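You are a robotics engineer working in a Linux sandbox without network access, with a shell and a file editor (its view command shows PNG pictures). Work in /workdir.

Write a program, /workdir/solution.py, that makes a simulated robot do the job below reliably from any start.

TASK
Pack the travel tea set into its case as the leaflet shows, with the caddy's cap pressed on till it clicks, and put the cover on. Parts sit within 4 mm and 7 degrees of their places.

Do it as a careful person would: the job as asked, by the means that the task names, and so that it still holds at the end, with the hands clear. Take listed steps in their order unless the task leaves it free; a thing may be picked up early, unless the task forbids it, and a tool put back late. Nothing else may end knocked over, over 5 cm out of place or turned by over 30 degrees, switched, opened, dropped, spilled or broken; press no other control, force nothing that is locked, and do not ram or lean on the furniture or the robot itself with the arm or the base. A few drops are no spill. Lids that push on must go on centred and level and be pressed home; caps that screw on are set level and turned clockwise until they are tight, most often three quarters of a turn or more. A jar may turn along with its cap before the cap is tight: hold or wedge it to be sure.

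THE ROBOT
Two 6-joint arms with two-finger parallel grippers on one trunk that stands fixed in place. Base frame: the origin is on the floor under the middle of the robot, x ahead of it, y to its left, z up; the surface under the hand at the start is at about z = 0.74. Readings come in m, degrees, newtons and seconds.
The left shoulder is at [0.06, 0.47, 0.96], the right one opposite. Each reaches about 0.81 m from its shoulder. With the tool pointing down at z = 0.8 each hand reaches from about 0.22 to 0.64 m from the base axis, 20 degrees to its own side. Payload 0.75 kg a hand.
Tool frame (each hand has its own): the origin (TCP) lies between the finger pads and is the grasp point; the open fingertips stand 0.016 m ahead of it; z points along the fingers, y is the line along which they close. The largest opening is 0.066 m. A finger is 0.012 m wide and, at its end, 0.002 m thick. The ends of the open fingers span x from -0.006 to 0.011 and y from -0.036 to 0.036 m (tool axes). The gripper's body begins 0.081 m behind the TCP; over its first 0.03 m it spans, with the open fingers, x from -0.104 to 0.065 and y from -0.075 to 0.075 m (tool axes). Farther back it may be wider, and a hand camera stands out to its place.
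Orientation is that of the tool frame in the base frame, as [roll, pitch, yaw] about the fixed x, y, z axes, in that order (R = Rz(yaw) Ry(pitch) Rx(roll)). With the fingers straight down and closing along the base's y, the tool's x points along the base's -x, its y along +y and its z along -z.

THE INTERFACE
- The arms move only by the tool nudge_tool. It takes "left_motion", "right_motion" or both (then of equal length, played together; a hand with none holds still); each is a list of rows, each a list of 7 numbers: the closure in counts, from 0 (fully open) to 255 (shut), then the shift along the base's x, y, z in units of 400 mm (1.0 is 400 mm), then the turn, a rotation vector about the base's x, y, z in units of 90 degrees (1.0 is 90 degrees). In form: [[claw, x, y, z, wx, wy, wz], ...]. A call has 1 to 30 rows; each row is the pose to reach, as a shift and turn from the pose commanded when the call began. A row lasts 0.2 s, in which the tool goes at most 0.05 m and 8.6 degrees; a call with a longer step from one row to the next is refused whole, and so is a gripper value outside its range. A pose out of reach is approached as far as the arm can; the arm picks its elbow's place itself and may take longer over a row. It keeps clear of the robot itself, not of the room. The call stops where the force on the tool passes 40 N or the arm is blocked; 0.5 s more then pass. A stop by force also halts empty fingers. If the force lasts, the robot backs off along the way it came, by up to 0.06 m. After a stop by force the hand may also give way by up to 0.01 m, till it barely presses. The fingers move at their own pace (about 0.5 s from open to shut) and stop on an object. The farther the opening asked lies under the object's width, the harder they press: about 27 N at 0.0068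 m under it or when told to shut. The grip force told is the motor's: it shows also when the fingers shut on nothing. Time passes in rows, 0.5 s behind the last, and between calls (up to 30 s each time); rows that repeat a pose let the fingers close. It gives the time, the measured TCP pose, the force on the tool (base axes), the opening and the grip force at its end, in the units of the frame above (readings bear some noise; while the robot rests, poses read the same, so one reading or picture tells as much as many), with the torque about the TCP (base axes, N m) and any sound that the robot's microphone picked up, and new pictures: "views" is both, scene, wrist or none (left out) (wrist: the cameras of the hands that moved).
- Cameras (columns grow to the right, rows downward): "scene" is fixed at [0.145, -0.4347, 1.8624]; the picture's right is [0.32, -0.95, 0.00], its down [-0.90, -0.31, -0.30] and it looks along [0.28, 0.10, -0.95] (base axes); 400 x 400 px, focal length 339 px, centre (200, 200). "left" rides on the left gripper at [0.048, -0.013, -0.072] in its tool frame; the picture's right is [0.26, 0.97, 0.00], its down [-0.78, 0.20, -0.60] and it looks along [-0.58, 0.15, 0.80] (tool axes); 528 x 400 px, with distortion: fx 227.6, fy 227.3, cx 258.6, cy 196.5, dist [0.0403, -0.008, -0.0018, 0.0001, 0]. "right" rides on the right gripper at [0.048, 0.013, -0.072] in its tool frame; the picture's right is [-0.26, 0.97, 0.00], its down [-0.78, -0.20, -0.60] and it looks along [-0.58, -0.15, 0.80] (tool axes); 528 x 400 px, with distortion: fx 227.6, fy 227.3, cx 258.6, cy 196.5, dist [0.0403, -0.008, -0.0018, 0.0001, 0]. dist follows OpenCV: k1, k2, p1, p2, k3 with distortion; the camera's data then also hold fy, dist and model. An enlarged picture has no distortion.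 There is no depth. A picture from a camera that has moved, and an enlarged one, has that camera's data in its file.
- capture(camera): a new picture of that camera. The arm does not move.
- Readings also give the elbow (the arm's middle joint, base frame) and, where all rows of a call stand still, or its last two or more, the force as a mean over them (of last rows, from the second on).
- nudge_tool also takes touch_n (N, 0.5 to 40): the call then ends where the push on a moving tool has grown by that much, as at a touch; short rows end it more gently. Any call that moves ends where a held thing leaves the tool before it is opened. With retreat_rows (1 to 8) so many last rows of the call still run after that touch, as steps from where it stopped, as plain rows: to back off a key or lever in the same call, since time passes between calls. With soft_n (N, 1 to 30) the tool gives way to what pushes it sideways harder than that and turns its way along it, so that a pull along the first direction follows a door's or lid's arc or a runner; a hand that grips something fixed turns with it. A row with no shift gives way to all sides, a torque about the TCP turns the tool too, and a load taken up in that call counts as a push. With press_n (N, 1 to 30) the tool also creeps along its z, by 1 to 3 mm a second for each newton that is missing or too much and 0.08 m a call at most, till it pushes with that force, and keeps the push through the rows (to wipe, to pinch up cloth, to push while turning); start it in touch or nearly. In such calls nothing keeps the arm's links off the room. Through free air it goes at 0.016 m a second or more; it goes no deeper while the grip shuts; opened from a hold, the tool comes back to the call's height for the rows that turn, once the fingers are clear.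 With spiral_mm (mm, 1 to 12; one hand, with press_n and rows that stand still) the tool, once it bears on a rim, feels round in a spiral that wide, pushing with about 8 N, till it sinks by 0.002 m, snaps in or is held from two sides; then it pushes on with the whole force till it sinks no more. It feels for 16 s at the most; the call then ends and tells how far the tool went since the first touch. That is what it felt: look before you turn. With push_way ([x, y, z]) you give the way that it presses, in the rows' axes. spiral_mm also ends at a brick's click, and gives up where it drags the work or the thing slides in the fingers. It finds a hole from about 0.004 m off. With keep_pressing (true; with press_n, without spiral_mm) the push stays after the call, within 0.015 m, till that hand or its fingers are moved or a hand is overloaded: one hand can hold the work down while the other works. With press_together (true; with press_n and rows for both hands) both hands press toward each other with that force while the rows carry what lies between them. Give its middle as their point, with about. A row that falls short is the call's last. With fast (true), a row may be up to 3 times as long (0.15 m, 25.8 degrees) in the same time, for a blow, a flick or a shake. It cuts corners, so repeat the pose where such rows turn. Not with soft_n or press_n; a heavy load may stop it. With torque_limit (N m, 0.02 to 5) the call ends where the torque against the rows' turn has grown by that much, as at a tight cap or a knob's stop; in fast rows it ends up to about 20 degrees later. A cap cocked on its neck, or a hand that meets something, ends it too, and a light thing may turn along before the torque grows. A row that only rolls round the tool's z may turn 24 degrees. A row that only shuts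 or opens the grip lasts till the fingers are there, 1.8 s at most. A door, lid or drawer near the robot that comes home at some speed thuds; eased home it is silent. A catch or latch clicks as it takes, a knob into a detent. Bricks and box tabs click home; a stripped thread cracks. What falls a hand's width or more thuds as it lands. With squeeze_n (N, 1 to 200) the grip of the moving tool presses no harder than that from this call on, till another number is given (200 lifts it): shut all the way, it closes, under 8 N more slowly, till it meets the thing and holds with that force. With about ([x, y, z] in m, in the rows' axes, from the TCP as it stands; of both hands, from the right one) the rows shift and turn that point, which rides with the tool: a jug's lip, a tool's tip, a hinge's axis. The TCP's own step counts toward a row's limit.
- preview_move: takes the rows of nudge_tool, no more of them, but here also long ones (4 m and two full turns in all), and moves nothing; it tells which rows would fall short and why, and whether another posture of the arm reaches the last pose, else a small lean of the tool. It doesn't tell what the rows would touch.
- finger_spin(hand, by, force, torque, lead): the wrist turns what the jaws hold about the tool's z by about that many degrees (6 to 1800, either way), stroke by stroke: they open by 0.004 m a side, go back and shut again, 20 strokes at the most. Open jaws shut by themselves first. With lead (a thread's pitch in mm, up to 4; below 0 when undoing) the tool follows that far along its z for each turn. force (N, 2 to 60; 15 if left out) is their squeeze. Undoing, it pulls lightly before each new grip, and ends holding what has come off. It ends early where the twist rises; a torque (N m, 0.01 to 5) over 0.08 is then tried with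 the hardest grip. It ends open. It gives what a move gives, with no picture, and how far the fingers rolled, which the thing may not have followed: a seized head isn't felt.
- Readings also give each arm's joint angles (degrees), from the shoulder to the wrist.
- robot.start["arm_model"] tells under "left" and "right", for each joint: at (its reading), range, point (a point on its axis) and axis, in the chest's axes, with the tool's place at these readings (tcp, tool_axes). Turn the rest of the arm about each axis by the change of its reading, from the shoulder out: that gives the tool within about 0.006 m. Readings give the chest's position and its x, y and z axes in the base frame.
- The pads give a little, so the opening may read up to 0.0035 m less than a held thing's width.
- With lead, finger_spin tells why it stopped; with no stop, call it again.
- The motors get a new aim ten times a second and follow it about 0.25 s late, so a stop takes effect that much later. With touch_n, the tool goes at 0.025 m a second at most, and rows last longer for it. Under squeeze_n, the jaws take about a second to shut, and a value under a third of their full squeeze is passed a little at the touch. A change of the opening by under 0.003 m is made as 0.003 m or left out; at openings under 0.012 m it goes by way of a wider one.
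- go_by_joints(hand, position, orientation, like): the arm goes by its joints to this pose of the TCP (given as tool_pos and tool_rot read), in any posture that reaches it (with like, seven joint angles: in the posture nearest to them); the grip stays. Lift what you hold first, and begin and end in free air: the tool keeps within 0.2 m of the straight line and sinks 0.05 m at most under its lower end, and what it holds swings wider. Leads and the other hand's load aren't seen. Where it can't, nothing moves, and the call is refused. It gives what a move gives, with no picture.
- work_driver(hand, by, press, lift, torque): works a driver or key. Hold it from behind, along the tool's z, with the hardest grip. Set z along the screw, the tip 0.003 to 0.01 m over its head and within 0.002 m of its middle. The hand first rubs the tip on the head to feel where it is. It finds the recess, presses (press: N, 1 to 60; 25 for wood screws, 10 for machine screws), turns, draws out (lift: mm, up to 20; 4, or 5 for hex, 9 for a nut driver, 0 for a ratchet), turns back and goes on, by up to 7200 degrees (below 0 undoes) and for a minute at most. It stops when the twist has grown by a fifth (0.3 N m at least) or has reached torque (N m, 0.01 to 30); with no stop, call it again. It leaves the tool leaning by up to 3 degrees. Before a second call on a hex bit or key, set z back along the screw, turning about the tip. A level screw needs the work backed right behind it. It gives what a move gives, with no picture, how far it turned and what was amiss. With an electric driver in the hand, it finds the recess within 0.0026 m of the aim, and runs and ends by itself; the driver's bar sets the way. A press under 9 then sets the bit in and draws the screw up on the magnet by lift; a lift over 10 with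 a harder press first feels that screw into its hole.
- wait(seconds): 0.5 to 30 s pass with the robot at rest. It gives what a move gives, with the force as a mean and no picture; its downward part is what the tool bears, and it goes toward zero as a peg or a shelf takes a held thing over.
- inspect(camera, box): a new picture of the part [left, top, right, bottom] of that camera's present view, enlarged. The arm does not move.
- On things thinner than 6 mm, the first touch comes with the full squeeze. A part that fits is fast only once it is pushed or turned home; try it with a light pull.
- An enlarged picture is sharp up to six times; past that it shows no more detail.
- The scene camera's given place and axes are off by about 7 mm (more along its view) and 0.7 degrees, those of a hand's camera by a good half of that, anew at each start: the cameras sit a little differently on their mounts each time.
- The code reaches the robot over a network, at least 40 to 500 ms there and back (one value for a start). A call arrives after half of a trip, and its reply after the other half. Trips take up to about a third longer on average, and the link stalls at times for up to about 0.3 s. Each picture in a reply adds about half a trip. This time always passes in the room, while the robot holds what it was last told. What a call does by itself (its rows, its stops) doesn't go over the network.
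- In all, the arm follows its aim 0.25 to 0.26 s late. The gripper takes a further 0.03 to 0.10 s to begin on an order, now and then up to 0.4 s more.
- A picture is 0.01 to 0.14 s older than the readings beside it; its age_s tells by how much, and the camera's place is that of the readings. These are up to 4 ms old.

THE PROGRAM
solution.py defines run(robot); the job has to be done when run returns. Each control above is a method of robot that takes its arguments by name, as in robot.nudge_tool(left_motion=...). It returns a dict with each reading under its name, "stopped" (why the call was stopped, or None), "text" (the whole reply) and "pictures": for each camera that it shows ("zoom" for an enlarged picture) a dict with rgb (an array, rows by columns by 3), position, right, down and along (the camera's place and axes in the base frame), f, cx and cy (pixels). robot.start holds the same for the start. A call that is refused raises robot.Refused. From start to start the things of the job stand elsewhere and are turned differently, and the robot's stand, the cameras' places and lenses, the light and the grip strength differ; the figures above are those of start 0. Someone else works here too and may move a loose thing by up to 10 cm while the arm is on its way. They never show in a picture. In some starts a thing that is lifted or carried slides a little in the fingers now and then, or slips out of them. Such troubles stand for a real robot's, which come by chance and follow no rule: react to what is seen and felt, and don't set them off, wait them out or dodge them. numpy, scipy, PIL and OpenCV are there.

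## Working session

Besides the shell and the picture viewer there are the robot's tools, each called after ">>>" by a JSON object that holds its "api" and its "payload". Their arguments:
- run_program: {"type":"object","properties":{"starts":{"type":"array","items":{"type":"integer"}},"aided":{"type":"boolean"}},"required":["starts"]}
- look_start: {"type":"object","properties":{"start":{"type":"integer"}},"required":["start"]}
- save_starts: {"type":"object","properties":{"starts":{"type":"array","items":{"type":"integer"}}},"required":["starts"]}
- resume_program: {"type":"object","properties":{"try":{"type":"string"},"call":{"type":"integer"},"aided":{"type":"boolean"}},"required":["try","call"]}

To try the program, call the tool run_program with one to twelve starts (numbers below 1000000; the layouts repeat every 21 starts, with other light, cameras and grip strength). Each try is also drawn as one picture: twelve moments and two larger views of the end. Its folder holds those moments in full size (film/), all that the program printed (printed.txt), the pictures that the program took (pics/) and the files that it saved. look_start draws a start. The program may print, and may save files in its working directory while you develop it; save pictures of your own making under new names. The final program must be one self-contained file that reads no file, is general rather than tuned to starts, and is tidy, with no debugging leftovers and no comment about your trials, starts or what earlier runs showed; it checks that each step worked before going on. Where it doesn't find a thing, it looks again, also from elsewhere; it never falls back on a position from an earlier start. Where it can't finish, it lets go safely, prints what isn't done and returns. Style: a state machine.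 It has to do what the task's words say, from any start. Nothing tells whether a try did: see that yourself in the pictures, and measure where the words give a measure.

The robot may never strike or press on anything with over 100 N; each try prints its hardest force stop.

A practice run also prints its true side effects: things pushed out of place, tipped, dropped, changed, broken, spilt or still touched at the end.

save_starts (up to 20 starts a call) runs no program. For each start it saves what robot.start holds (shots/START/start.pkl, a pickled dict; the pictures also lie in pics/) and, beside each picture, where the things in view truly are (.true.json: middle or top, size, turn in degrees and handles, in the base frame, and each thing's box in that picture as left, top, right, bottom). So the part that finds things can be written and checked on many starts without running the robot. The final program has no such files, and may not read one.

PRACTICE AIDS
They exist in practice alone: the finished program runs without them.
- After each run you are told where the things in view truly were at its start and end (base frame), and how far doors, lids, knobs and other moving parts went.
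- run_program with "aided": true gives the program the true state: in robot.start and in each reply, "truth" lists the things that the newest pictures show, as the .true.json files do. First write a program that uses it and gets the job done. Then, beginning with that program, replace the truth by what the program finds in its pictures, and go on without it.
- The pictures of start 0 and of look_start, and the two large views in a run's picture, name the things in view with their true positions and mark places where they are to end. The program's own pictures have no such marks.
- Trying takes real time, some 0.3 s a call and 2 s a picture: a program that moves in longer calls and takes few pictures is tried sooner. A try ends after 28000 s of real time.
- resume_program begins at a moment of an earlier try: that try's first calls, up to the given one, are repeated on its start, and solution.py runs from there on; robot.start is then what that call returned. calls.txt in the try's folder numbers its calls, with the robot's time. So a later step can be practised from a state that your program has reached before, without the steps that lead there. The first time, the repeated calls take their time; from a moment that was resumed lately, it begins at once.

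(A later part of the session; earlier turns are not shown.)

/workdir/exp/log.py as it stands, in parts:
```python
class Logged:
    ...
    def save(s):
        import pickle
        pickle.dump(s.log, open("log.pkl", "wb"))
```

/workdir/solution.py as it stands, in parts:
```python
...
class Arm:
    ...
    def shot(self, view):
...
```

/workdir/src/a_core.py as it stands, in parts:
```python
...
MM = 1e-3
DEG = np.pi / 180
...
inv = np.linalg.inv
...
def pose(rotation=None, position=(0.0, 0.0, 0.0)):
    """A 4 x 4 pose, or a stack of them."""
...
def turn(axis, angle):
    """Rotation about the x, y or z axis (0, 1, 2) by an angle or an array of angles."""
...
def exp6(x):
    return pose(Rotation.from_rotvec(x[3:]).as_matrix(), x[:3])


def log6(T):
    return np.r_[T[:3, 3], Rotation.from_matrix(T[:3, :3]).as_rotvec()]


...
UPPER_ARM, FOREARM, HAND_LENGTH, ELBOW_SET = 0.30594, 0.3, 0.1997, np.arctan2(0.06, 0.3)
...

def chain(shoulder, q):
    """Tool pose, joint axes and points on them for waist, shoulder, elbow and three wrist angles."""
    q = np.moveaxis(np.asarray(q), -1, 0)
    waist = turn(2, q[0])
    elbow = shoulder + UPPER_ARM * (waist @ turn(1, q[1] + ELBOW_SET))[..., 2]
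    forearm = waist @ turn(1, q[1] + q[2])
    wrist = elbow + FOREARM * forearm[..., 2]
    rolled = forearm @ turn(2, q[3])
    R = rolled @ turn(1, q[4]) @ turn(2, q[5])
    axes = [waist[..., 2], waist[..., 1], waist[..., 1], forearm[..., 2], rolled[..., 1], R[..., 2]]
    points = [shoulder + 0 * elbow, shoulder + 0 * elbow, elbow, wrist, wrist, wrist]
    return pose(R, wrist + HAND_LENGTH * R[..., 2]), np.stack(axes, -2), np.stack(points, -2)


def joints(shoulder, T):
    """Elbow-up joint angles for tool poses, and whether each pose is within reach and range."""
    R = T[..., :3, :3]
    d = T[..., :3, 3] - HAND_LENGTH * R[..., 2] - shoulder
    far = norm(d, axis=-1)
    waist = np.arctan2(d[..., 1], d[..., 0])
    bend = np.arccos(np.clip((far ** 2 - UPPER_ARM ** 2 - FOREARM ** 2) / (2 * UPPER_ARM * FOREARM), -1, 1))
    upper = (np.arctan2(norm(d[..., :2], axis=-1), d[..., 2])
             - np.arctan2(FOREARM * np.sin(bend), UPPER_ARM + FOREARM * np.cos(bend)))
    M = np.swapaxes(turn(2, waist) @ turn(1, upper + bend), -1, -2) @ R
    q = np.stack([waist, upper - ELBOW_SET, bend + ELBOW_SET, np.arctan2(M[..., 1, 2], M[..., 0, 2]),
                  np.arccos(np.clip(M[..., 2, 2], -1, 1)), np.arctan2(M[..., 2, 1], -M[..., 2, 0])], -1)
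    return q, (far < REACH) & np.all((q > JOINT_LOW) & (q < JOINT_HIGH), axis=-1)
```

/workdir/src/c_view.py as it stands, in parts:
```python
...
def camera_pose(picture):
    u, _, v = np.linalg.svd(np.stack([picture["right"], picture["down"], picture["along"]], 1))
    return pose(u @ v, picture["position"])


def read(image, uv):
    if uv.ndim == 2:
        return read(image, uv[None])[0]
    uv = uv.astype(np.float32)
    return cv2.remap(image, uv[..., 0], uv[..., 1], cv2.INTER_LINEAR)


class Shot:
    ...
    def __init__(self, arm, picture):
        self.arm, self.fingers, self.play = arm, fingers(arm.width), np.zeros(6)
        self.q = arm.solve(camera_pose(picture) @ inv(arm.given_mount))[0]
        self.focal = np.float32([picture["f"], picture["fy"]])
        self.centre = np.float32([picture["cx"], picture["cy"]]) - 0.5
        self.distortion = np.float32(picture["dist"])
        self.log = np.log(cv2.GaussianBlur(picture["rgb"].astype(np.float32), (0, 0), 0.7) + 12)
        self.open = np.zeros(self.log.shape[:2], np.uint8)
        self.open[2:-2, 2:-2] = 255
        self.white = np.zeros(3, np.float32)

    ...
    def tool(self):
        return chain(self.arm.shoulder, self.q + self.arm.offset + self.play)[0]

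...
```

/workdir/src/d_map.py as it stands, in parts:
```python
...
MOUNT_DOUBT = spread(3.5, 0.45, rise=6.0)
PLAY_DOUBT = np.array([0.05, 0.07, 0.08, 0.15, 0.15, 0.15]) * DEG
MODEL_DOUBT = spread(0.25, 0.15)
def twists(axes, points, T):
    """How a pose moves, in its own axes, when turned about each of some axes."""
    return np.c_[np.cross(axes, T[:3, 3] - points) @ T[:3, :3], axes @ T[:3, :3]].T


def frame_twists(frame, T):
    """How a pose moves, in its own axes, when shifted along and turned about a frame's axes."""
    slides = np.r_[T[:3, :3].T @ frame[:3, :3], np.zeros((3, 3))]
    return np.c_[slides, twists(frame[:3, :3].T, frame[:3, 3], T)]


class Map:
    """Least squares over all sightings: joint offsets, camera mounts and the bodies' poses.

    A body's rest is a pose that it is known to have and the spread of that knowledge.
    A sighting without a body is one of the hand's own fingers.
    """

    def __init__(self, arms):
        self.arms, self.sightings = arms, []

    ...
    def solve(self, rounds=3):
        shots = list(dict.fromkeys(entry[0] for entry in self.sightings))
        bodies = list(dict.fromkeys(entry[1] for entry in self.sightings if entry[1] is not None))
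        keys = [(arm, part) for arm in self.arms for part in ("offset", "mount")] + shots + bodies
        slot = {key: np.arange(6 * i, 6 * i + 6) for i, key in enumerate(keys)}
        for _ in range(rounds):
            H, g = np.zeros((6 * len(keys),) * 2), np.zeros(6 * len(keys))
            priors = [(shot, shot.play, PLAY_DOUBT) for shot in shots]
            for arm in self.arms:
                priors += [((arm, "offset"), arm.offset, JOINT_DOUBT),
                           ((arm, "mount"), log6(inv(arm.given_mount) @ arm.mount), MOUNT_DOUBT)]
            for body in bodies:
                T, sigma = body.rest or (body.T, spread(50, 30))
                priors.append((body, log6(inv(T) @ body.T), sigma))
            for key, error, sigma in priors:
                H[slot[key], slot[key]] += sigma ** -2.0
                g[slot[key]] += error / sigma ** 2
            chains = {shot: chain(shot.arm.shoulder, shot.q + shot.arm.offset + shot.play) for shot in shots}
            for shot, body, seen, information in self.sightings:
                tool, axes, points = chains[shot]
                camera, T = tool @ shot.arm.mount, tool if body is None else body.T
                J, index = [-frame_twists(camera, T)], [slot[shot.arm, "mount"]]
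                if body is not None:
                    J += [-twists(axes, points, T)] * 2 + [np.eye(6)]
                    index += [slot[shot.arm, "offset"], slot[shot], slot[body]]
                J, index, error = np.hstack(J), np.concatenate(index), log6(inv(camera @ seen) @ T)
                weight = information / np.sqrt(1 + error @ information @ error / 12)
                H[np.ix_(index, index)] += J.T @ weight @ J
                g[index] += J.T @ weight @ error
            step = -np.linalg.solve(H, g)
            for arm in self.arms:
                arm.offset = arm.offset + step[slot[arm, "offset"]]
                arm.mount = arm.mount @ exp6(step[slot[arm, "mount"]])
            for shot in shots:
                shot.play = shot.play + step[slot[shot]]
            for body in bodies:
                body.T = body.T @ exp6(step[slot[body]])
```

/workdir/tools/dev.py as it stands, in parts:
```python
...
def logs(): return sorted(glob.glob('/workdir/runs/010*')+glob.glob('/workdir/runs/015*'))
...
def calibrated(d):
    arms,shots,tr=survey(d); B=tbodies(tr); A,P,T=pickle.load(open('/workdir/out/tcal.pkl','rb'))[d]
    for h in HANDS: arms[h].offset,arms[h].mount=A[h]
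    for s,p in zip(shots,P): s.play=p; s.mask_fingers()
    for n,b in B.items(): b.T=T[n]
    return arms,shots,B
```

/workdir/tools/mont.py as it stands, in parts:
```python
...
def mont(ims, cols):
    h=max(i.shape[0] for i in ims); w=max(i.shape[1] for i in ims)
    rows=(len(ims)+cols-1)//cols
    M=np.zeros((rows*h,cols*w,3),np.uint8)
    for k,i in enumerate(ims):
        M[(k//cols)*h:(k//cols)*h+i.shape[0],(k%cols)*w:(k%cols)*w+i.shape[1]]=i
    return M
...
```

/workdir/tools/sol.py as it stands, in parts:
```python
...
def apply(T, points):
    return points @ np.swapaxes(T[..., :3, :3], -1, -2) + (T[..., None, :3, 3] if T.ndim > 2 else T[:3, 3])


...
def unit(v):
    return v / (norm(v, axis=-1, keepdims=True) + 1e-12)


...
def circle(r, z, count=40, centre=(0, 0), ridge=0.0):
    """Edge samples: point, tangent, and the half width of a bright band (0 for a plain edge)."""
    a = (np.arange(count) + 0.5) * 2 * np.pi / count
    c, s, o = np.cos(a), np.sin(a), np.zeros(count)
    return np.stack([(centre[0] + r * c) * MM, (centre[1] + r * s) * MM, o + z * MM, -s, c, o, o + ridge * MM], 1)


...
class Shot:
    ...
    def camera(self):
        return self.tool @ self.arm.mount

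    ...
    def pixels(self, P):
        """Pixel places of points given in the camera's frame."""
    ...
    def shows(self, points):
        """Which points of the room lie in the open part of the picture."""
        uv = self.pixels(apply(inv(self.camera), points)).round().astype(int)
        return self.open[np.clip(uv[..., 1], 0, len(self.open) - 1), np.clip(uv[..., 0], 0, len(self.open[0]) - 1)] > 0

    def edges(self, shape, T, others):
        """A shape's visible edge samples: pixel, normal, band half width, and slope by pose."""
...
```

```bash
cd /workdir; cat src/e_arm.py src/f_find.py tools/dev.py exp/survey.py exp/log.py build.py tools/t6.py
```

```text
# ---------------------------------------------------------------- moving an arm

OPEN = 0.066
FRICTION = np.array([0.33, 0.66, 0.43, 0.1, 0.08, 0.3]) * DEG
SAG = np.array([2.75, 1.5, 3.0]) * DEG
SCATTER = spread(0.5, 0.12)


class Arm:
    """One arm. It rests off its aim by a pose offset, by its sag, and by a friction band against
    each joint's last motion. A Kalman filter learns the three, and every row makes up for them."""

    def __init__(self, robot, hand):
        self.robot, self.hand, self.reply = robot, hand, robot.start
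        start = robot.start
        self.shoulder = (np.array(start["chest position"])
                         + np.array(start["arm_model"][hand]["point"][1]) @ np.array(start["chest axes"]))
        self.side = 1 if hand == "left" else -1
        self.given_mount = inv(self.reading) @ camera_pose(start["pictures"][hand])
        self.mount, self.offset = self.given_mount, np.zeros(6)
        self.lag = np.r_[np.zeros(6), FRICTION, SAG]
        self.lag_doubt = np.diag(np.r_[spread(3, 1.0), 0.2 * FRICTION + 0.02 * DEG, 0.3 * SAG] ** 2)
        self.aim = self.q - self._slopes(self.q, np.zeros(6))[0] @ self.lag
        self.claw, self.heard = 0.0, ""

    @property
    def reading(self):
        rotation = Rotation.from_euler("xyz", self.reply[self.hand + "_tool_rot"], degrees=True)
        return pose(rotation.as_matrix(), self.reply[self.hand + "_tool_pos"])

    @property
    def q(self):
        return joints(self.shoulder, self.reading)[0]

    @property
    def tool(self):
        """Where the tool truly is."""
        return chain(self.shoulder, self.q + self.offset)[0]

    @property
    def width(self):
        return self.reply[self.hand + "_grip_width"]

    def solve(self, T):
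        """True joint angles for true tool poses, and whether the arm can take them."""
        return joints(self.shoulder, T)

    def _slopes(self, q, way):
        """How the joints' lag depends on the filter's state, and on a change of the tool's pose."""
        T, axes, points = chain(self.shoulder, q)
        by_pose = inv(twists(axes, points, T))
        lever = np.cross(axes, T[:3, 3] - 0.12 * T[:3, 2] - points)[:, 2]
        sag = -lever[:, None] * np.eye(4)[[3, 0, 1, 2, 2, 3], :3]
        return np.c_[by_pose[:, :3] @ T[:3, :3].T, by_pose[:, 3:], -np.diag(way), sag], by_pose

    def unsettle(self, shift, tilt, rise=None):
        """Let the filter doubt its pose offset by so many millimetres and degrees more."""
        self.lag_doubt[:6, :6] += np.diag(spread(shift, tilt, rise=rise) ** 2)

    def _send(self, aims, **options):
        """Play joint aims as rows. Returns why the robot stopped short, or None."""
        targets, last = [], chain(self.shoulder, self.aim)[0]
        for T in chain(self.shoulder, aims)[0]:
            step = log6(inv(last) @ T)
            targets += list(between(last, T, int(max(norm(step[:3]) / 0.048, norm(step[3:]) / (8.2 * DEG))) + 1))
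            last = T
        for batch in np.array_split(np.array(targets), (len(targets) + 20) // 21):
            base = chain(self.shoulder, self.aim)[0]
            rotvec = Rotation.from_matrix(batch[:, :3, :3] @ base[:3, :3].T).as_rotvec(degrees=True)
            rows = np.c_[np.full(len(batch), self.claw), (batch[:, :3, 3] - base[:3, 3]) / 0.4, rotvec / 90]
            self.reply = self.robot.nudge_tool(**{self.hand + "_motion": rows.tolist()}, **options)
            self.aim = joints(self.shoulder, batch[-1])[0]
            self.heard += self.reply["text"]
            if self.reply["stopped"]:
                self.aim = self.q - self._slopes(self.q, np.zeros(6))[0] @ self.lag
                self.unsettle(5, 1.0)
                return self.reply["stopped"]
        return None

    def follow(self, path, free=True, **options):
        """Go through true joint angles, one row each. Only moves in free air teach the filter."""
        here, way, aims, before = self.q, np.zeros(6), [], self.reading
        for q in np.asarray(path) - self.offset:
            moves = np.abs(q - here) > 0.05 * DEG
            way, here = np.where(moves, np.sign(q - here), way), np.where(moves, q, here)
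            slopes, by_pose = self._slopes(here, way)
            aims.append(here - slopes @ self.lag)
        stopped = self._send(np.array(aims + aims[-1:] * 2), **options)
        travel = min(norm(log6(inv(before) @ self.reading) * [1, 1, 1, 0.2, 0.2, 0.2]), 0.3)
        self.unsettle(0.1 + 3 * travel, 0.02 + 0.6 * travel)
        if free and not stopped and way.any():
            H, by_pose = slopes[way != 0], by_pose[way != 0]
            noise = by_pose * SCATTER ** 2 @ by_pose.T + (0.04 * DEG) ** 2 * np.eye(len(H))
            gain = self.lag_doubt @ H.T @ inv(H @ self.lag_doubt @ H.T + noise)
            self.lag = self.lag + gain @ ((self.q - self.aim)[way != 0] - H @ self.lag)
            self.lag_doubt -= gain @ H @ self.lag_doubt
        return stopped

    def straight(self, T, step=0.012, **options):
        """Go along a straight line to a true tool pose."""
        way = log6(inv(self.tool) @ T)
        count = int(max(norm(way[:3]) / step, norm(way[3:]) / (5 * DEG))) + 1
        return self.follow(self.solve(between(self.tool, T, count))[0], **options)

    def settle(self, T, within=0.9 * MM, tries=4):
        """Go to a true tool pose, and try again while it is missed."""
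        for _ in range(tries):
            stopped = self.straight(T)
            miss = log6(inv(self.tool) @ T)
            if stopped or (norm(miss[:3]) < within and norm(miss[3:]) < 0.6 * DEG):
                break
        return stopped

    def grip(self, width, **options):
        """Open the fingers to a width, or shut them (width 0), with the joints relaxed."""
        self.claw = float(np.clip(255 * (1 - width / OPEN), 0, 255))
        return self._send(np.array([self.q - self._slopes(self.q, np.zeros(6))[0] @ self.lag] * 4), **options)

    def look(self):
        return Shot(self, self.robot.capture(camera=self.hand)["pictures"][self.hand])


# ---------------------------------------------------------------- finding things

TABLE = 0.74


def lattice(x, y, step, z, rotations=np.eye(3)[None]):
    """Poses on a grid over the ranges x and y, with each of some rotations."""
    places = np.stack(np.meshgrid(np.arange(*x, step), np.arange(*y, step), [z]), -1).reshape(-1, 1, 3)
    return pose(rotations, places).reshape(-1, 4, 4)


def peaks(shots, shape, poses, count, apart, others=()):
    """The poses that agree best with the shots' colours and lie well apart, each nudged to its best."""
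    score, result = likeness(shots, shape, poses), []
    step = spread(0.15 * apart / MM, 0.0, 0.0 if shape.round else 4.0, 0.0)
    while len(result) < count and score.max() > 0.1:
        T = poses[score.argmax()]
        score[norm(poses[:, :2, 3] - T[:2, 3], axis=1) < apart] = 0
        trials = np.array([T @ exp6(x * step) for x in Fit.DRAWS[::6]])
        fine = likeness(shots, shape, trials, others)
        result.append((fine.max(), trials[fine.argmax()]))
    return sorted(result, key=lambda entry: -entry[0])


import sys,pickle,glob,time; sys.path[:0]=['/workdir','/workdir/tools']
import build
open('/workdir/tools/sol.py','w').write(build.source())
from sol import *
import sol
from mont import mont,save
np.set_printoptions(suppress=True,linewidth=170,precision=2)
def loadlog(run): return pickle.load(open(sorted(glob.glob(f'/workdir/runs/{run}*/log.pkl'))[0],'rb'))
def dots(v,pts,im=None,col=(255,0,255),S=2):
    if im is None: im=cv2.resize(v.rgb,None,fx=S,fy=S,interpolation=cv2.INTER_CUBIC)
    for u in pts: cv2.circle(im,tuple(int(x) for x in np.round((u+.5)*S-.5)),1,col,-1)
    return im
def logs(): return sorted(glob.glob('/workdir/runs/010*')+glob.glob('/workdir/runs/015*'))
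def survey(d):
    log=pickle.load(open(d+'/log.pkl','rb'))
    class R: start=log[0]['out']
    arms={h:Arm(R,h) for h in HANDS}; shots=[]; tr={}
    for e in log:
        for t in e['out'].get('truth') or []:
            tr.setdefault((t['name'],tuple(np.round(t['centre'],2))),t)
        if e['name']=='nudge_tool':
            for a in arms.values(): a.reply=e['out']
        if e['name']=='capture' and e['args']['camera'] in HANDS:
            h=e['args']['camera']; shots.append(Shot(arms[h],e["out"]["pictures"][h])); shots[-1].rgb=e["out"]["pictures"][h]["rgb"]
    return arms,shots,list(tr.values())
def draw(s,bodies,S=1.5,im=None,col=(255,0,255)):
    if im is None: im=cv2.resize(s.rgb,None,fx=S,fy=S,interpolation=cv2.INTER_CUBIC)
    for b in bodies:
        e=s.edges(b.shape,b.T,[o for o in bodies if o is not b])[0] if len(b.shape.edges) or b.shape.outlines else np.concatenate([s.pixels(apply(inv(s.camera)@b.T,p[0])) for p in b.shape.patches])
        for u in e: cv2.circle(im,tuple(int(x) for x in np.round((u+.5)*S-.5)),int(S>2.5 or len(b.shape.edges)+len(b.shape.outlines)==0),col,-1)
    return im
NAMES={'fitted tea case':'case','clay brewing pot':'pot','sharing pitcher':'pitcher','sealed travel caddy':'caddy','steel infuser':'infuser','clay pot lid':'lid','bamboo tea scoop':'scoop','bamboo case cover':'cover','travel caddy cap':'cap','tea ware board':'board','bamboo washing basket':'basket','travel tea set leaflet':'leaflet'}
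def shape_of(n): return PARTS.get(n) or dict(case=CASE,cover=COVER,board=BOARD,basket=BASKET,leaflet=LEAFLET)[n]
def tbodies(tr):
    out={}; cups=['green cup','blue cup','white cup','black cup']
    for t in tr:
        n=NAMES.get(t['name']) or (cups.pop(0) if t['name']=='tasting cup' and cups else None)
        if not n or n in out: continue
        b=Body(n,shape_of(n),pose(turn(2,(t['yaw']+(90 if n in('basket','leaflet') else 0))*DEG),np.array(t['centre'])-[0,0,t['size'][2]/2])); b.tilt=t['tilt']; b.centre=np.array(t['centre']); b.half=t['size'][2]/2
        if b.tilt==0: b.T[2,3]=t['foot_top_z'][0]
        out[n]=b
    return out
def fit_fingers(M,s):
    f=max((Fit([s],s.fingers,s.camera@inv(m),spread(6,.45)) for m in (s.arm.mount,s.arm.given_mount)),key=lambda f:f.support)
    if f.support>.75: f.information=f.information*.2; M.add(s,None,f); M.solve(2)
    return f.support
def calibrated(d):
    arms,shots,tr=survey(d); B=tbodies(tr); A,P,T=pickle.load(open('/workdir/out/tcal.pkl','rb'))[d]
    for h in HANDS: arms[h].offset,arms[h].mount=A[h]
    for s,p in zip(shots,P): s.play=p; s.mask_fingers()
    for n,b in B.items(): b.T=T[n]
    return arms,shots,B

SURVEY = {
    "left": [(0.33, 0.25, 1.03, 0, -10), (0.44, 0.26, 1.00, -20, -20), (0.52, 0.30, 0.97, -10, 5),
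             (0.44, 0.24, 0.99, 55, -5), (0.50, 0.12, 0.96, -38, 12), (0.35, 0.09, 1.00, -52, -10),
             (0.44, 0.22, 0.98, -115, -5)],
    "right": [(0.33, -0.22, 1.03, 0, -10), (0.42, -0.23, 1.00, 30, -20), (0.34, -0.09, 1.00, 52, -10),
              (0.48, -0.12, 0.96, 40, 12), (0.43, -0.25, 0.98, 115, -5), (0.43, -0.28, 1.01, -50, -5),
              (0.34, -0.54, 1.07, 0, -10), (0.46, -0.58, 1.03, -20, -15)]}
def jpath(arm, T):
    a, b = arm.q + arm.offset, arm.solve(T)[0]
    n = int(np.abs(b - a).max() / (5 * DEG)) + 2
    return a + (b - a) * (0.5 - 0.5 * np.cos(np.pi * np.arange(1, n + 1) / n))[:, None]
def run(robot):
    robot = Logged(robot)
    arms = [Arm(robot, h) for h in HANDS]
    park = lambda a: pose(pointing(a.side * 45 * DEG), a.shoulder + [0.21, a.side * 0.21, 0.08])
    R = []
    def go(a, T):
        a.follow(jpath(a, T)); e = [norm((a.tool - T)[:3, 3])]
        for i in range(2): a.straight(shifted(T, [0, 0, -0.012 * i])); e.append(norm((a.tool - shifted(T, [0, 0, -0.012 * i]))[:3, 3]))
        R.append(e)
    for a in arms: a.follow(jpath(a, park(a)))
    scene = View(robot.capture(camera="scene")["pictures"]["scene"])
    for x, y in itertools.product((0.39, 0.62), (0.27, 0.03, -0.21, -0.45, -0.69)):
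        uv = scene.project(np.array(list(itertools.product((x - .15, x + .15), (y - .15, y + .15), (.74, .8)))))
        c, h = uv.mean(0), np.ptp(uv, axis=0).max() / 2
        b = np.clip(np.r_[c - h, c + h], 0, 400).round().astype(int)
        if min(b[2:] - b[:2]) > 20: robot.inspect(camera="scene", box=b.tolist())
    for a in arms:
        for x, y, z, az, tilt in SURVEY[a.hand]:
            go(a, pose(pointing(az * DEG, tilt * DEG), [x, y, z])); a.look()
        a.follow(jpath(a, park(a)))
    print(np.round(np.median(R, 0) * 1e3, 1), np.round(np.max(R, 0) * 1e3, 1))
    robot.save()


class Logged:
    def __init__(s, robot):
        s.robot, s.start, s.Refused, s.log, s.tag = robot, robot.start, robot.Refused, [], ""
        s.log.append(dict(name="start", tag="", args={}, out=dict(robot.start)))
    def __getattr__(s, name):
        def call(**k):
            o = getattr(s.robot, name)(**k)
            s.log.append(dict(name=name, tag=s.tag, args=k, out=dict(o)))
            return o
        return call
    def save(s):
        import pickle
        pickle.dump(s.log, open("log.pkl", "wb"))
import glob,sys
def source(extra=()): return ''.join(open(f).read() for f in sorted(glob.glob('/workdir/src/*.py'))+list(extra))
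if __name__=='__main__':
    s=source(sys.argv[1:]); open('/workdir/solution.py','w').write(s.rstrip()+'\n'); compile(s,'solution','exec'); print(len(s.splitlines()),'lines')
from dev import *
from multiprocessing import Pool
def one(d):
    arms,shots,tr=survey(d); B=tbodies(tr); M=Map(list(arms.values())); t0=time.time()
    for s in shots: fit_fingers(M,s)
    for s in shots: s.mask_fingers()
    m0={h:arms[h].mount for h in HANDS}
    for b in B.values(): b.rest=(b.T.copy(),spread(.4,.05,30 if b.shape.round else .35,.4))
    for n,i,P in (('case',8,lattice((.38,.62),(-.42,-.04),.016,TABLE,turn(2,np.arange(0,360,10)*DEG))),('board',5,lattice((.38,.58),(-.12,.3),.012,TABLE,turn(2,np.arange(-100,-79,8)*DEG)))):
        s=shots[i]; sc,T=peaks([s],shape_of(n),P,1,.05)[0]
        f=Fit([s],shape_of(n),T,spread(8,3.5,rise=15)); f=Fit([s],shape_of(n),f.T,spread(4,2,rise=8)); M.add(s,B[n],f); M.solve()
    keep=[e for e in M.sightings if e[1] is None]; use=[b for n,b in B.items() if b.tilt==0 and n not in('basket','leaflet','cover')]
    for sg,names in ((spread(6,1.5),('case','board')),(spread(3,1.5),None),(spread(1.5,1.),None)):
        M.sightings=list(keep); rec=[]
        for s in shots:
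            for b in use:
                if names and b.name not in names: continue
                f=Fit([s],b.shape,b.T,sg,[o for o in B.values() if o is not b])
                if f.support>.55 and f.count>30: M.add(s,b,f); rec.append((s,b,f))
        M.solve()
    chi={}
    for s,b,seen,w in M.sightings:
        if b is not None: e=log6(inv(s.camera@seen)@b.T); chi.setdefault(b.name,[]).append(e@w@e)
    o=d[-2:]+' '+' '.join(f'{h[0]} {np.round(arms[h].offset/DEG,1)} dm {(log6(inv(m0[h])@arms[h].mount)[:3]*1e3).round(1)}' for h in HANDS)+f' play {(np.std([s.play for s in shots],0)/DEG).round(2)} chi '+' '.join(f'{n[:3]}{np.median(v):.0f}' for n,v in chi.items())+' %.0fs'%(time.time()-t0)
    return d,o,({h:(arms[h].offset,arms[h].mount) for h in HANDS},[s.play for s in shots],{n:b.T for n,b in B.items()})
if __name__=='__main__':
    out={}
    for d,o,c in Pool(2).imap(one,logs()): print(o); out[d]=c
    pickle.dump(out,open('../out/tcal.pkl','wb'))
```

```bash
cd /workdir; cat tools/mont.py tools/t7.py tools/t8.py; ls runs/015_start32 runs/015_start32/pics | head -40; ls start0/pics
```

```text
import sys, pickle, numpy as np, cv2
def mont(ims, cols):
    h=max(i.shape[0] for i in ims); w=max(i.shape[1] for i in ims)
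    rows=(len(ims)+cols-1)//cols
    M=np.zeros((rows*h,cols*w,3),np.uint8)
    for k,i in enumerate(ims):
        M[(k//cols)*h:(k//cols)*h+i.shape[0],(k%cols)*w:(k%cols)*w+i.shape[1]]=i
    return M
def save(fn,rgb): cv2.imwrite(fn,np.ascontiguousarray(rgb[...,::-1]))
from dev import *
from multiprocessing import Pool
def one(d):
    arms,shots,B=calibrated(d); use=[b for n,b in B.items() if b.tilt==0 and n not in('basket','leaflet','cover','pitcher','scoop')]; out=[]
    for s in shots:
        H=np.zeros((6,6)); g=np.zeros(6); s0=s.play; tool=s.tool
        for b in use:
            f=Fit([s],b.shape,b.T,spread(1.5,1.),[o for o in B.values() if o is not b])
            if f.support>.55 and f.count>30:
                w=inv(inv(f.information+1e-3*np.eye(6))+np.diag(spread(.3,.1)**2)); e=log6(inv(f.T)@b.T); J=frame_twists(tool,b.T)
                w=w/np.sqrt(1+e@w@e/12); H+=J.T@w@J; g+=J.T@w@e
        out.append((s.arm.hand,s.arm.shoulder,s.q,s.arm.offset,tool@exp6(np.linalg.solve(H+np.diag(spread(3,1)**-2.),g)),H))
    return out
if __name__=='__main__': pickle.dump(Pool(2).map(one,logs()),open('../out/t7.pkl','wb'))
from dev import *
D=pickle.load(open('../out/t7.pkl','rb')); A=[[e for e in r if e[0]==h] for r in D for h in HANDS]
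def feats(e,kind):
    h,sh,q,off,T,H=e; Tm,ax,pt=chain(sh,q+off); J=twists(ax,pt,Tm)
    lever=np.cross(ax,Tm[:3,3]-.12*Tm[:3,2]-.02*Tm[:3,0]-pt)[:,2]
    return {'off':J*3*DEG,'mount':np.diag(spread(.3,.1)),'gain':J*(q-[0,.3,1.5,0,1.2,0])*.01,'sin':np.c_[J*np.sin(q),J*np.cos(q)]*.5*DEG,'grav':J*lever*np.array([1,1,1,4,4,4])*DEG,
      'rbase':np.r_[np.zeros((3,3)),Tm[:3,:3].T]*2*DEG,'rtool':np.eye(6)[:,3:]*2*DEG,'ptool':np.eye(6)[:,:3]*2*MM,'pbase':np.r_[Tm[:3,:3].T,np.zeros((3,3))]*2*MM,
      'base':frame_twists(pose(None,sh),Tm)*spread(2,.3),'sin2':np.c_[J*np.sin(2*q),J*np.cos(2*q)]*.2*DEG,'len':np.r_[Tm[:3,:3].T@np.c_[unit(pt[2]-pt[1]),unit(pt[3]-pt[2]),Tm[:3,2]],np.zeros((3,3))]*MM}[kind]
def ev(kinds,noise,scale=1):
    ll=0; loo=[]; X=[]
    for a in A:
        a=[e for e in a if np.linalg.eigvalsh(e[5]*np.outer(spread(1,.3),spread(1,.3))).min()>.02]
        F=np.concatenate([np.hstack([feats(e,k)*(1 if k in('off','mount') else scale) for k in kinds]) for e in a]); y=np.concatenate([log6(inv(chain(e[1],e[2]+e[3])[0])@e[4]) for e in a])
        N=np.zeros((len(y),)*2)
        for i,e in enumerate(a): N[6*i:6*i+6,6*i:6*i+6]=inv(e[5])+np.diag(noise**2)
        K=F@F.T+N; Ki=inv(K); ll+=-.5*y@Ki@y-.5*np.linalg.slogdet(K)[1]; al=Ki@y; X.append(F.T@al)
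        for i in range(len(a)): s=slice(6*i,6*i+6); loo.append(np.linalg.solve(Ki[s,s],al[s]))
    loo=np.abs(loo)*np.r_[[1e3]*3,[1/DEG]*3]
    return ll,np.median(loo,0),np.percentile(norm(loo[:,:3],axis=1),90),np.array(X)
b=ev(['off','mount'],spread(.2,.04))[0]
for ks in [[],['gain'],['sin'],['sin2'],['grav'],['rbase'],['rtool'],['ptool'],['pbase'],['base'],['len'],['grav','sin'],['grav','sin2'],['grav','base'],['grav','ptool']]:
  for sc in (.4,1.5):
    ll,m,p,X=ev(['off','mount']+ks,spread(.2,.04),sc); print(ks,sc,round(ll-b),m,round(p,2),X[:,12:].mean(0)[:6] if len(ks)==1 else '',X[:,12:].std(0)[:6] if len(ks)==1 else '')
runs/015_start32:
calls.txt
film
film.png
log.pkl
pics
printed.txt
solution.py

runs/015_start32/pics:
000_left.json
000_left.png
000_right.json
000_right.png
000_scene.json
000_scene.png
007_scene.json
007_scene.png
008_zoom.json
008_zoom.png
009_zoom.json
009_zoom.png
010_zoom.json
010_zoom.png
011_zoom.json
011_zoom.png
012_zoom.json
012_zoom.png
013_zoom.json
013_zoom.png
014_zoom.json
014_zoom.png
015_zoom.json
015_zoom.png
016_zoom.json
016_zoom.png
017_zoom.json
017_zoom.png
022_left.json
022_left.png
000_left.json
000_left.png
000_right.json
000_right.png
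000_scene.json
000_scene.png
```

```bash
cd /workdir/tools; export OMP_NUM_THREADS=1 OPENBLAS_NUM_THREADS=1; cat > v1.py <<'E'
from dev import *
d=logs()[11]; arms,shots,B=calibrated(d); print(d)
save(mont([s.rgb for s in shots],4) if False else np.vstack([np.hstack([cv2.resize(s.rgb,None,fx=.8,fy=.8,interpolation=cv2.INTER_AREA) for s in (shots+shots[:1])[i:i+4]]) for i in range(0,16,4)]),'m1') if False else None
im=np.vstack([np.hstack([cv2.resize(s.rgb,None,fx=.8,fy=.8,interpolation=cv2.INTER_AREA) for s in (shots+shots[:1])[i:i+4]]) for i in range(0,16,4)])
cv2.imwrite('../out/m1.png',im[...,::-1])
E
python v1.py
```

```text
/workdir/runs/015_start32
```

View /workdir/out/m1.png

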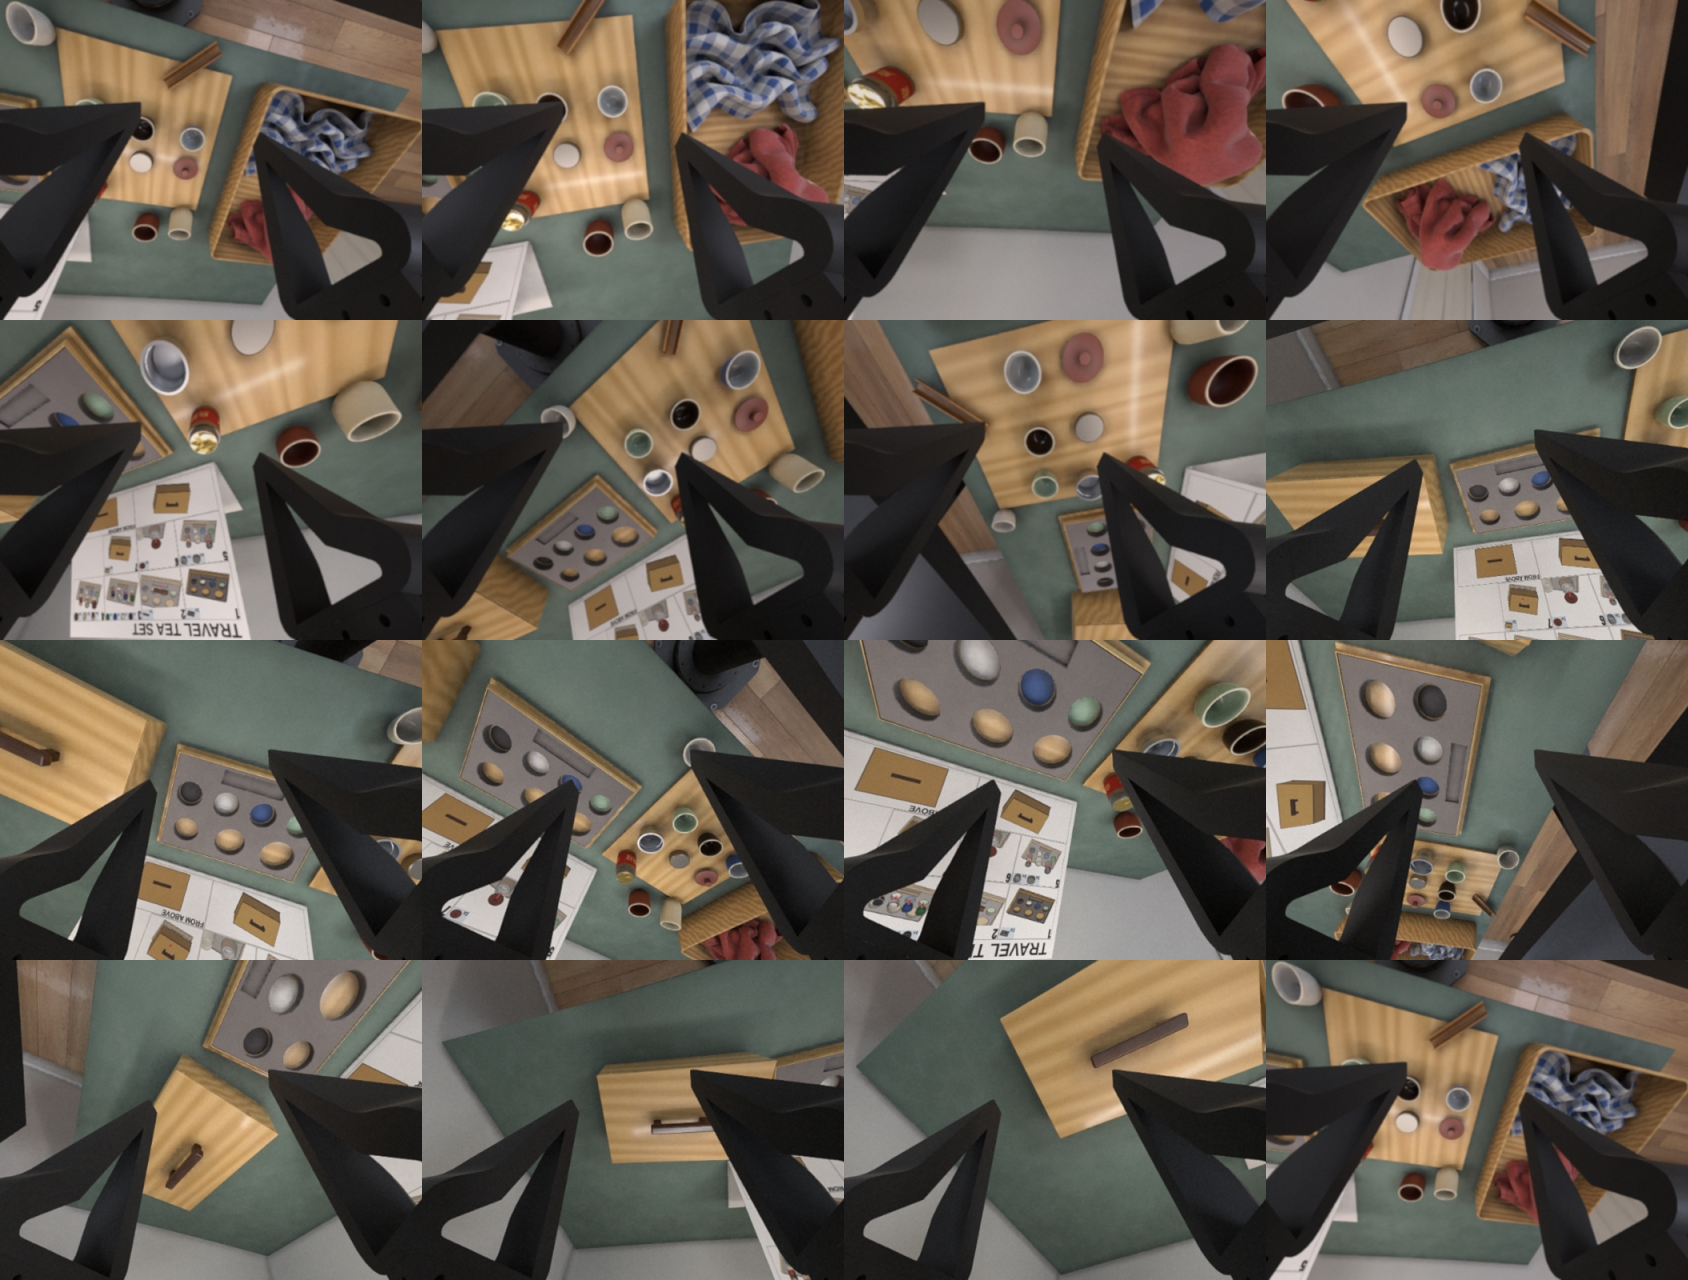

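```bash
cd /workdir; export OMP_NUM_THREADS=1 OPENBLAS_NUM_THREADS=1; python - <<'E'
import re
def sub(f,a,b,n=1):
    s=open(f).read(); assert a in s,(f,a); open(f,'w').write(s.replace(a,b))
f='src/a_core.py'
sub(f,'''def chain(shoulder, q):
    """Tool pose, joint axes and points on them for waist, shoulder, elbow and three wrist angles."""
    q = np.moveaxis(np.asarray(q), -1, 0)
    waist = turn(2, q[0])
''','''def chain(base, q):
    """Tool pose, joint axes and points on them for waist, shoulder, elbow and three wrist angles."""
    q = np.moveaxis(np.asarray(q), -1, 0)
    shoulder, waist = base[:3, 3], base[:3, :3] @ turn(2, q[0])
''')
sub(f,'''def joints(shoulder, T):
    """Elbow-up joint angles for tool poses, and whether each pose is within reach and range."""
    R = T[..., :3, :3]
    d = T[..., :3, 3] - HAND_LENGTH * R[..., 2] - shoulder
''','''def joints(base, T):
    """Elbow-up joint angles for tool poses, and whether each pose is within reach and range."""
    T = inv(base) @ T
    R = T[..., :3, :3]
    d = T[..., :3, 3] - HAND_LENGTH * R[..., 2]
''')
f='src/c_view.py'
sub(f,'self.q = arm.solve(camera_pose(picture) @ inv(arm.given_mount))[0]','self.q = joints(arm.given_base, camera_pose(picture) @ inv(arm.given_mount))[0]')
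sub(f,'chain(self.arm.shoulder, self.q','chain(self.arm.base, self.q')
f='src/d_map.py'
sub(f,'PLAY_DOUBT =','BASE_DOUBT = np.array([5 * MM, 3 * MM, 2.5 * MM, 0.25 * DEG, 0.25 * DEG, 0.25 * DEG])\nPLAY_DOUBT =')
sub(f,'for part in ("offset", "mount")','for part in ("offset", "mount", "base")')
sub(f,'''MOUNT_DOUBT)]
''','''MOUNT_DOUBT),
                           ((arm, "base"), log6(inv(arm.given_base) @ arm.base), BASE_DOUBT)]
''')
sub(f,'chain(shot.arm.shoulder,','chain(shot.arm.base,')
sub(f,'''[-twists(axes, points, T)] * 2 + [np.eye(6)]
                    index += [slot[shot.arm, "offset"], slot[shot], slot[body]]''','''[-twists(axes, points, T)] * 2 + [-frame_twists(shot.arm.base, T), np.eye(6)]
                    index += [slot[shot.arm, "offset"], slot[shot], slot[shot.arm, "base"], slot[body]]''')
sub(f,'''                arm.mount = arm.mount @ exp6(step[slot[arm, "mount"]])
''','''                arm.mount = arm.mount @ exp6(step[slot[arm, "mount"]])
                arm.base = arm.base @ exp6(step[slot[arm, "base"]])
''')
sub(f,'joint offsets, camera mounts and','joint offsets, camera mounts, arm bases and')
f='src/e_arm.py'
sub(f,'''        self.shoulder = (np.array(start["chest position"])
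                         + np.array(start["arm_model"][hand]["point"][1]) @ np.array(start["chest axes"]))
''','''        shoulder = start["chest position"] + np.array(start["arm_model"][hand]["point"][1]) @ start["chest axes"]
        self.given_base = self.base = pose(None, shoulder)
''')
s=open(f).read()
s=s.replace('chain(self.shoulder, self.q + self.offset)','chain(self.base, self.q + self.offset)').replace('return joints(self.shoulder, T)','return joints(self.base, T)').replace('self.shoulder','self.given_base')
open(f,'w').write(s)
sub('tools/dev.py','arms[h].offset,arms[h].mount=A[h]','arms[h].offset,arms[h].mount,arms[h].base=A[h]')
sub('tools/t6.py','(arms[h].offset,arms[h].mount) for','(arms[h].offset,arms[h].mount,arms[h].base) for')
sub('tools/t6.py',"dm {(log6(inv(m0[h])@arms[h].mount)[:3]*1e3).round(1)}","db {(log6(inv(arms[h].given_base)@arms[h].base)*np.r_[[1e3]*3,[1/DEG]*3]).round(1)}")
E
cd tools; time python t6.py
```

```text
21 l [-0.6 -0.1 -0.2  0.9 -3.4 -4. ] db [-10.2   3.7  -0.6  -0.2   0.1  -0. ] r [-0.5 -1.1  0.9  2.5  0.2 -0.6] db [ 4.5 -3.1 -0.   0.1  0.3 -0. ] play [0.03 0.04 0.04 0.11 0.1  0.05] chi blu3 bla8 sco3 boa7 pot5 pit7 cas7 gre2 inf9 lid6 cap3 cad2 whi4 9s
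22 l [-0.9  0.6 -0.7  2.5  1.8 -0.7] db [ 4.5 -0.3  2.2 -0.1  0.  -0. ] r [ 0.3 -1.1  1.2  1.1 -0.2  1.3] db [ 6.8 -3.3 -2.4 -0.1 -0.3  0. ] play [0.02 0.04 0.05 0.28 0.07 0.07] chi pot4 pit9 cad3 gre3 blu5 bla5 lid3 sco4 cap3 boa3 inf8 cas5 9s
23 l [-1.  -0.1 -0.1  2.6 -4.3 -2.2] db [-15.1   1.5   0.8   0.2   0.1  -0. ] r [ 0.3  0.2 -0.1 -0.8  0.  -3. ] db [-0.4  0.6  2.   0.  -0.   0. ] play [0.01 0.04 0.02 0.08 0.08 0.05] chi blu3 bla6 sco3 boa7 inf6 pot4 pit15 lid6 cap4 cas3 cad3 gre2 whi2 8s
24 l [ 0.3  0.2 -0.1 -0.6  1.2 -0.4] db [ 2.9  0.7  2.5 -0.  -0.   0. ] r [-0.6 -0.8  0.4  2.5 -0.8 -1.7] db [-1.1 -3.4 -2.2  0.  -0.  -0. ] play [0.02 0.04 0.02 0.07 0.08 0.08] chi pit6 cad1 blu3 lid3 cap3 boa9 pot5 sco7 inf9 cas5 gre2 bla6 9s
25 l [ 0.5  0.  -0.2 -1.9  1.4 -0. ] db [ 4.3  1.7  1.8 -0.2  0.1  0. ] r [ 0.8 -0.2  0.2 -1.6 -1.4  1.7] db [-2.4 -0.6 -1.8 -0.2 -0.2  0. ] play [0.02 0.03 0.03 0.09 0.06 0.06] chi pot3 pit12 cad5 blu5 whi2 bla8 inf3 lid4 sco21 cap2 boa5 gre3 cas5 9s
26 l [-1.   0.3 -0.5  2.7  1.5 -0.2] db [ 5.1 -0.4  2.  -0.1  0.1 -0. ] r [-1.2 -0.1 -0.4  3.  -0.5 -2.2] db [-4.8 -3.1  0.6  0.3  0.2 -0. ] play [0.02 0.02 0.02 0.1  0.07 0.06] chi pot3 pit10 gre3 blu6 lid3 cap4 boa5 cad8 inf7 bla7 cas5 sco6 8s
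27 l [-0.6  0.4 -0.4  1.4  0.8 -0.5] db [ 1.3  0.1  1.9 -0.  -0.  -0. ] r [ 0.1 -0.1  0.2  0.3  1.8 -1.7] db [ 7.  -3.3 -1.1 -0.2 -0.3  0. ] play [0.03 0.02 0.02 0.08 0.05 0.06] chi pot3 pit12 cad5 blu7 whi2 bla7 lid3 sco2 cap1 boa5 inf3 cas6 gre3 9s
28 l [-0.6  0.1 -0.1  2.  -0.7 -3.1] db [-1.5 -1.3  0.8 -0.1 -0.  -0. ] r [ 0.1 -0.2 -0.3  0.   0.2  0.2] db [ 0.1 -0.7 -0.9 -0.1 -0.   0. ] play [0.01 0.02 0.02 0.08 0.06 0.05] chi cas2 pot3 pit6 cad8 gre2 blu6 bla10 inf4 lid16 cap2 boa3 whi1 sco5 8s
29 l [ 1.   0.3 -0.4 -3.5  2.5 -0.2] db [ 6.5  4.4  2.7 -0.2  0.1  0. ] r [ 0.7 -0.5  0.1 -1.2 -0.   0.1] db [ 1.7 -2.4 -2.5 -0.   0.1  0. ] play [0.02 0.03 0.01 0.07 0.07 0.06] chi pot3 pit7 cad3 blu4 whi4 bla7 lid10 cap2 boa7 sco294 gre2 inf5 cas6 9s
30 l [-1.1  0.3 -0.4  2.6  0.2 -2.9] db [ 2.4 -0.4  2.1  0.1 -0.  -0. ] r [ 1.  -0.   0.4 -2.8  0.6 -0.9] db [ 3.1  2.  -0.2 -0.2 -0.2  0. ] play [0.02 0.02 0.02 0.08 0.08 0.08] chi pot3 pit9 gre3 blu5 whi3 bla6 lid8 cap3 boa5 cad10 sco13 inf9 cas5 8s
31 l [ 0.   0.   0.2 -0.1  0.9  1.6] db [ 3.1  1.1  1.5  0.1 -0.2  0. ] r [ 0.2 -0.3  0.5  0.3 -0.7  2. ] db [ 0.6 -2.4 -1.   0.1 -0.3  0. ] play [0.03 0.04 0.03 0.11 0.09 0.06] chi gre2 blu3 bla9 inf6 lid4 sco5 boa5 pot4 cap3 cas5 cad3 whi3 8s
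32 l [-0.2  0.5 -0.3  0.5  0.8  0.6] db [ 2.9  0.1  2.6  0.1 -0.3 -0. ] r [ 0.5 -0.3  0.2 -1.  -0.3 -1.4] db [ 0.5  0.1 -0.7 -0.2 -0.1  0. ] play [0.01 0.03 0.01 0.05 0.07 0.07] chi pot5 blu5 bla7 lid6 sco5 cap2 boa3 cad8 gre2 inf5 cas8 8s
33 l [ 0.6 -0.1 -0.7 -2.9 -0.4  4.2] db [-3.5  4.1 -0.1 -0.1  0.2  0. ] r [-0.8 -0.6  0.1  2.7 -0.2 -1.1] db [-0.8 -3.2 -0.2  0.   0.3 -0. ] play [0.01 0.02 0.03 0.05 0.08 0.08] chi pot5 pit8 cad5 gre2 blu6 bla10 lid13 cap2 boa7 inf5 sco3 cas6 9s
35 l [ 1.1  0.1 -0.1 -3.7 -1.1 -2.3] db [-3.5  3.3  1.8 -0.2  0.   0. ] r [ 0.7 -0.4  0.4 -2.   2.2 -1.3] db [ 8.7  0.5 -1.5 -0.2 -0.2  0. ] play [0.02 0.03 0.02 0.08 0.05 0.05] chi cas4 pit9 blu5 bla7 lid4 cap2 boa8 gre3 sco3 cad4 inf6 8s
37 l [ 1.1  0.2 -0.3 -3.5 -0.1  4.8] db [-1.2  4.8  1.  -0.2 -0.   0. ] r [ 0.5 -0.6  0.3 -0.9 -2.   0.2] db [-5.4  0.  -1.1  0.2  0.1  0. ] play [0.03 0.04 0.03 0.09 0.06 0.06] chi pot5 pit8 gre2 blu5 whi2 lid7 boa8 bla8 cad8 cap9 cas6 inf6 9s
40 l [ 0.3  0.3 -0.5 -1.7 -1.2 -3.7] db [-6.2  2.9  0.9 -0.2 -0.   0. ] r [ 1.   0.  -0.  -3.3  0.1  1.6] db [-0.1  1.9 -0.3 -0.   0.   0. ] play [0.02 0.02 0.03 0.07 0.07 0.05] chi pot4 pit8 cad4 gre3 blu8 whi2 bla8 lid7 cap2 boa3 inf11 cas3 8s
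real	1m10.603s
user	2m11.496s
sys	0m0.934s
```

```bash
cd /workdir/tools; export OMP_NUM_THREADS=1 OPENBLAS_NUM_THREADS=1; cat > v2.py <<'E'
# best close views of each part, with the model drawn
from dev import *
names=sys.argv[1].split(','); N=int(sys.argv[2]); best={n:[] for n in names}
for d in logs()[:int(sys.argv[3]) if len(sys.argv)>3 else 16]:
    arms,shots,B=calibrated(d)
    for n in names:
        b=B.get(n)
        if b is None or b.tilt: continue
        for s in shots:
            if not s.shows(apply(b.T,b.shape.points[::7])).all(): continue
            P=apply(inv(s.camera),b.middle); ray=unit(b.middle-s.camera[:3,3]); el=np.degrees(np.arcsin(-ray[2]))
            uv=s.pixels(P); S=75/(227*b.shape.size/P[2])
            M=np.float32([[S,0,100-S*uv[0]],[0,S,100-S*uv[1]]]); im=cv2.warpAffine(s.rgb,M,(200,200),flags=cv2.INTER_CUBIC); im2=im.copy()
            for u in s.edges(b.shape,b.T,[])[0]: cv2.circle(im2,tuple(int(x) for x in np.round((u-uv)*S+100)),0,(255,0,255),-1)
            best[n].append((P[2]*(1+el/60),np.hstack([im,im2])))
rows=[]
for n in names: rows+= [e[1] for e in sorted(best[n],key=lambda e:e[0])[:N]]
save('../out/m1.png',mont(rows,N))
E
python v2.py "pot,pitcher,black cup,blue cup,caddy,infuser,lid,cap,scoop" 4
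```

```text
(no output)
```

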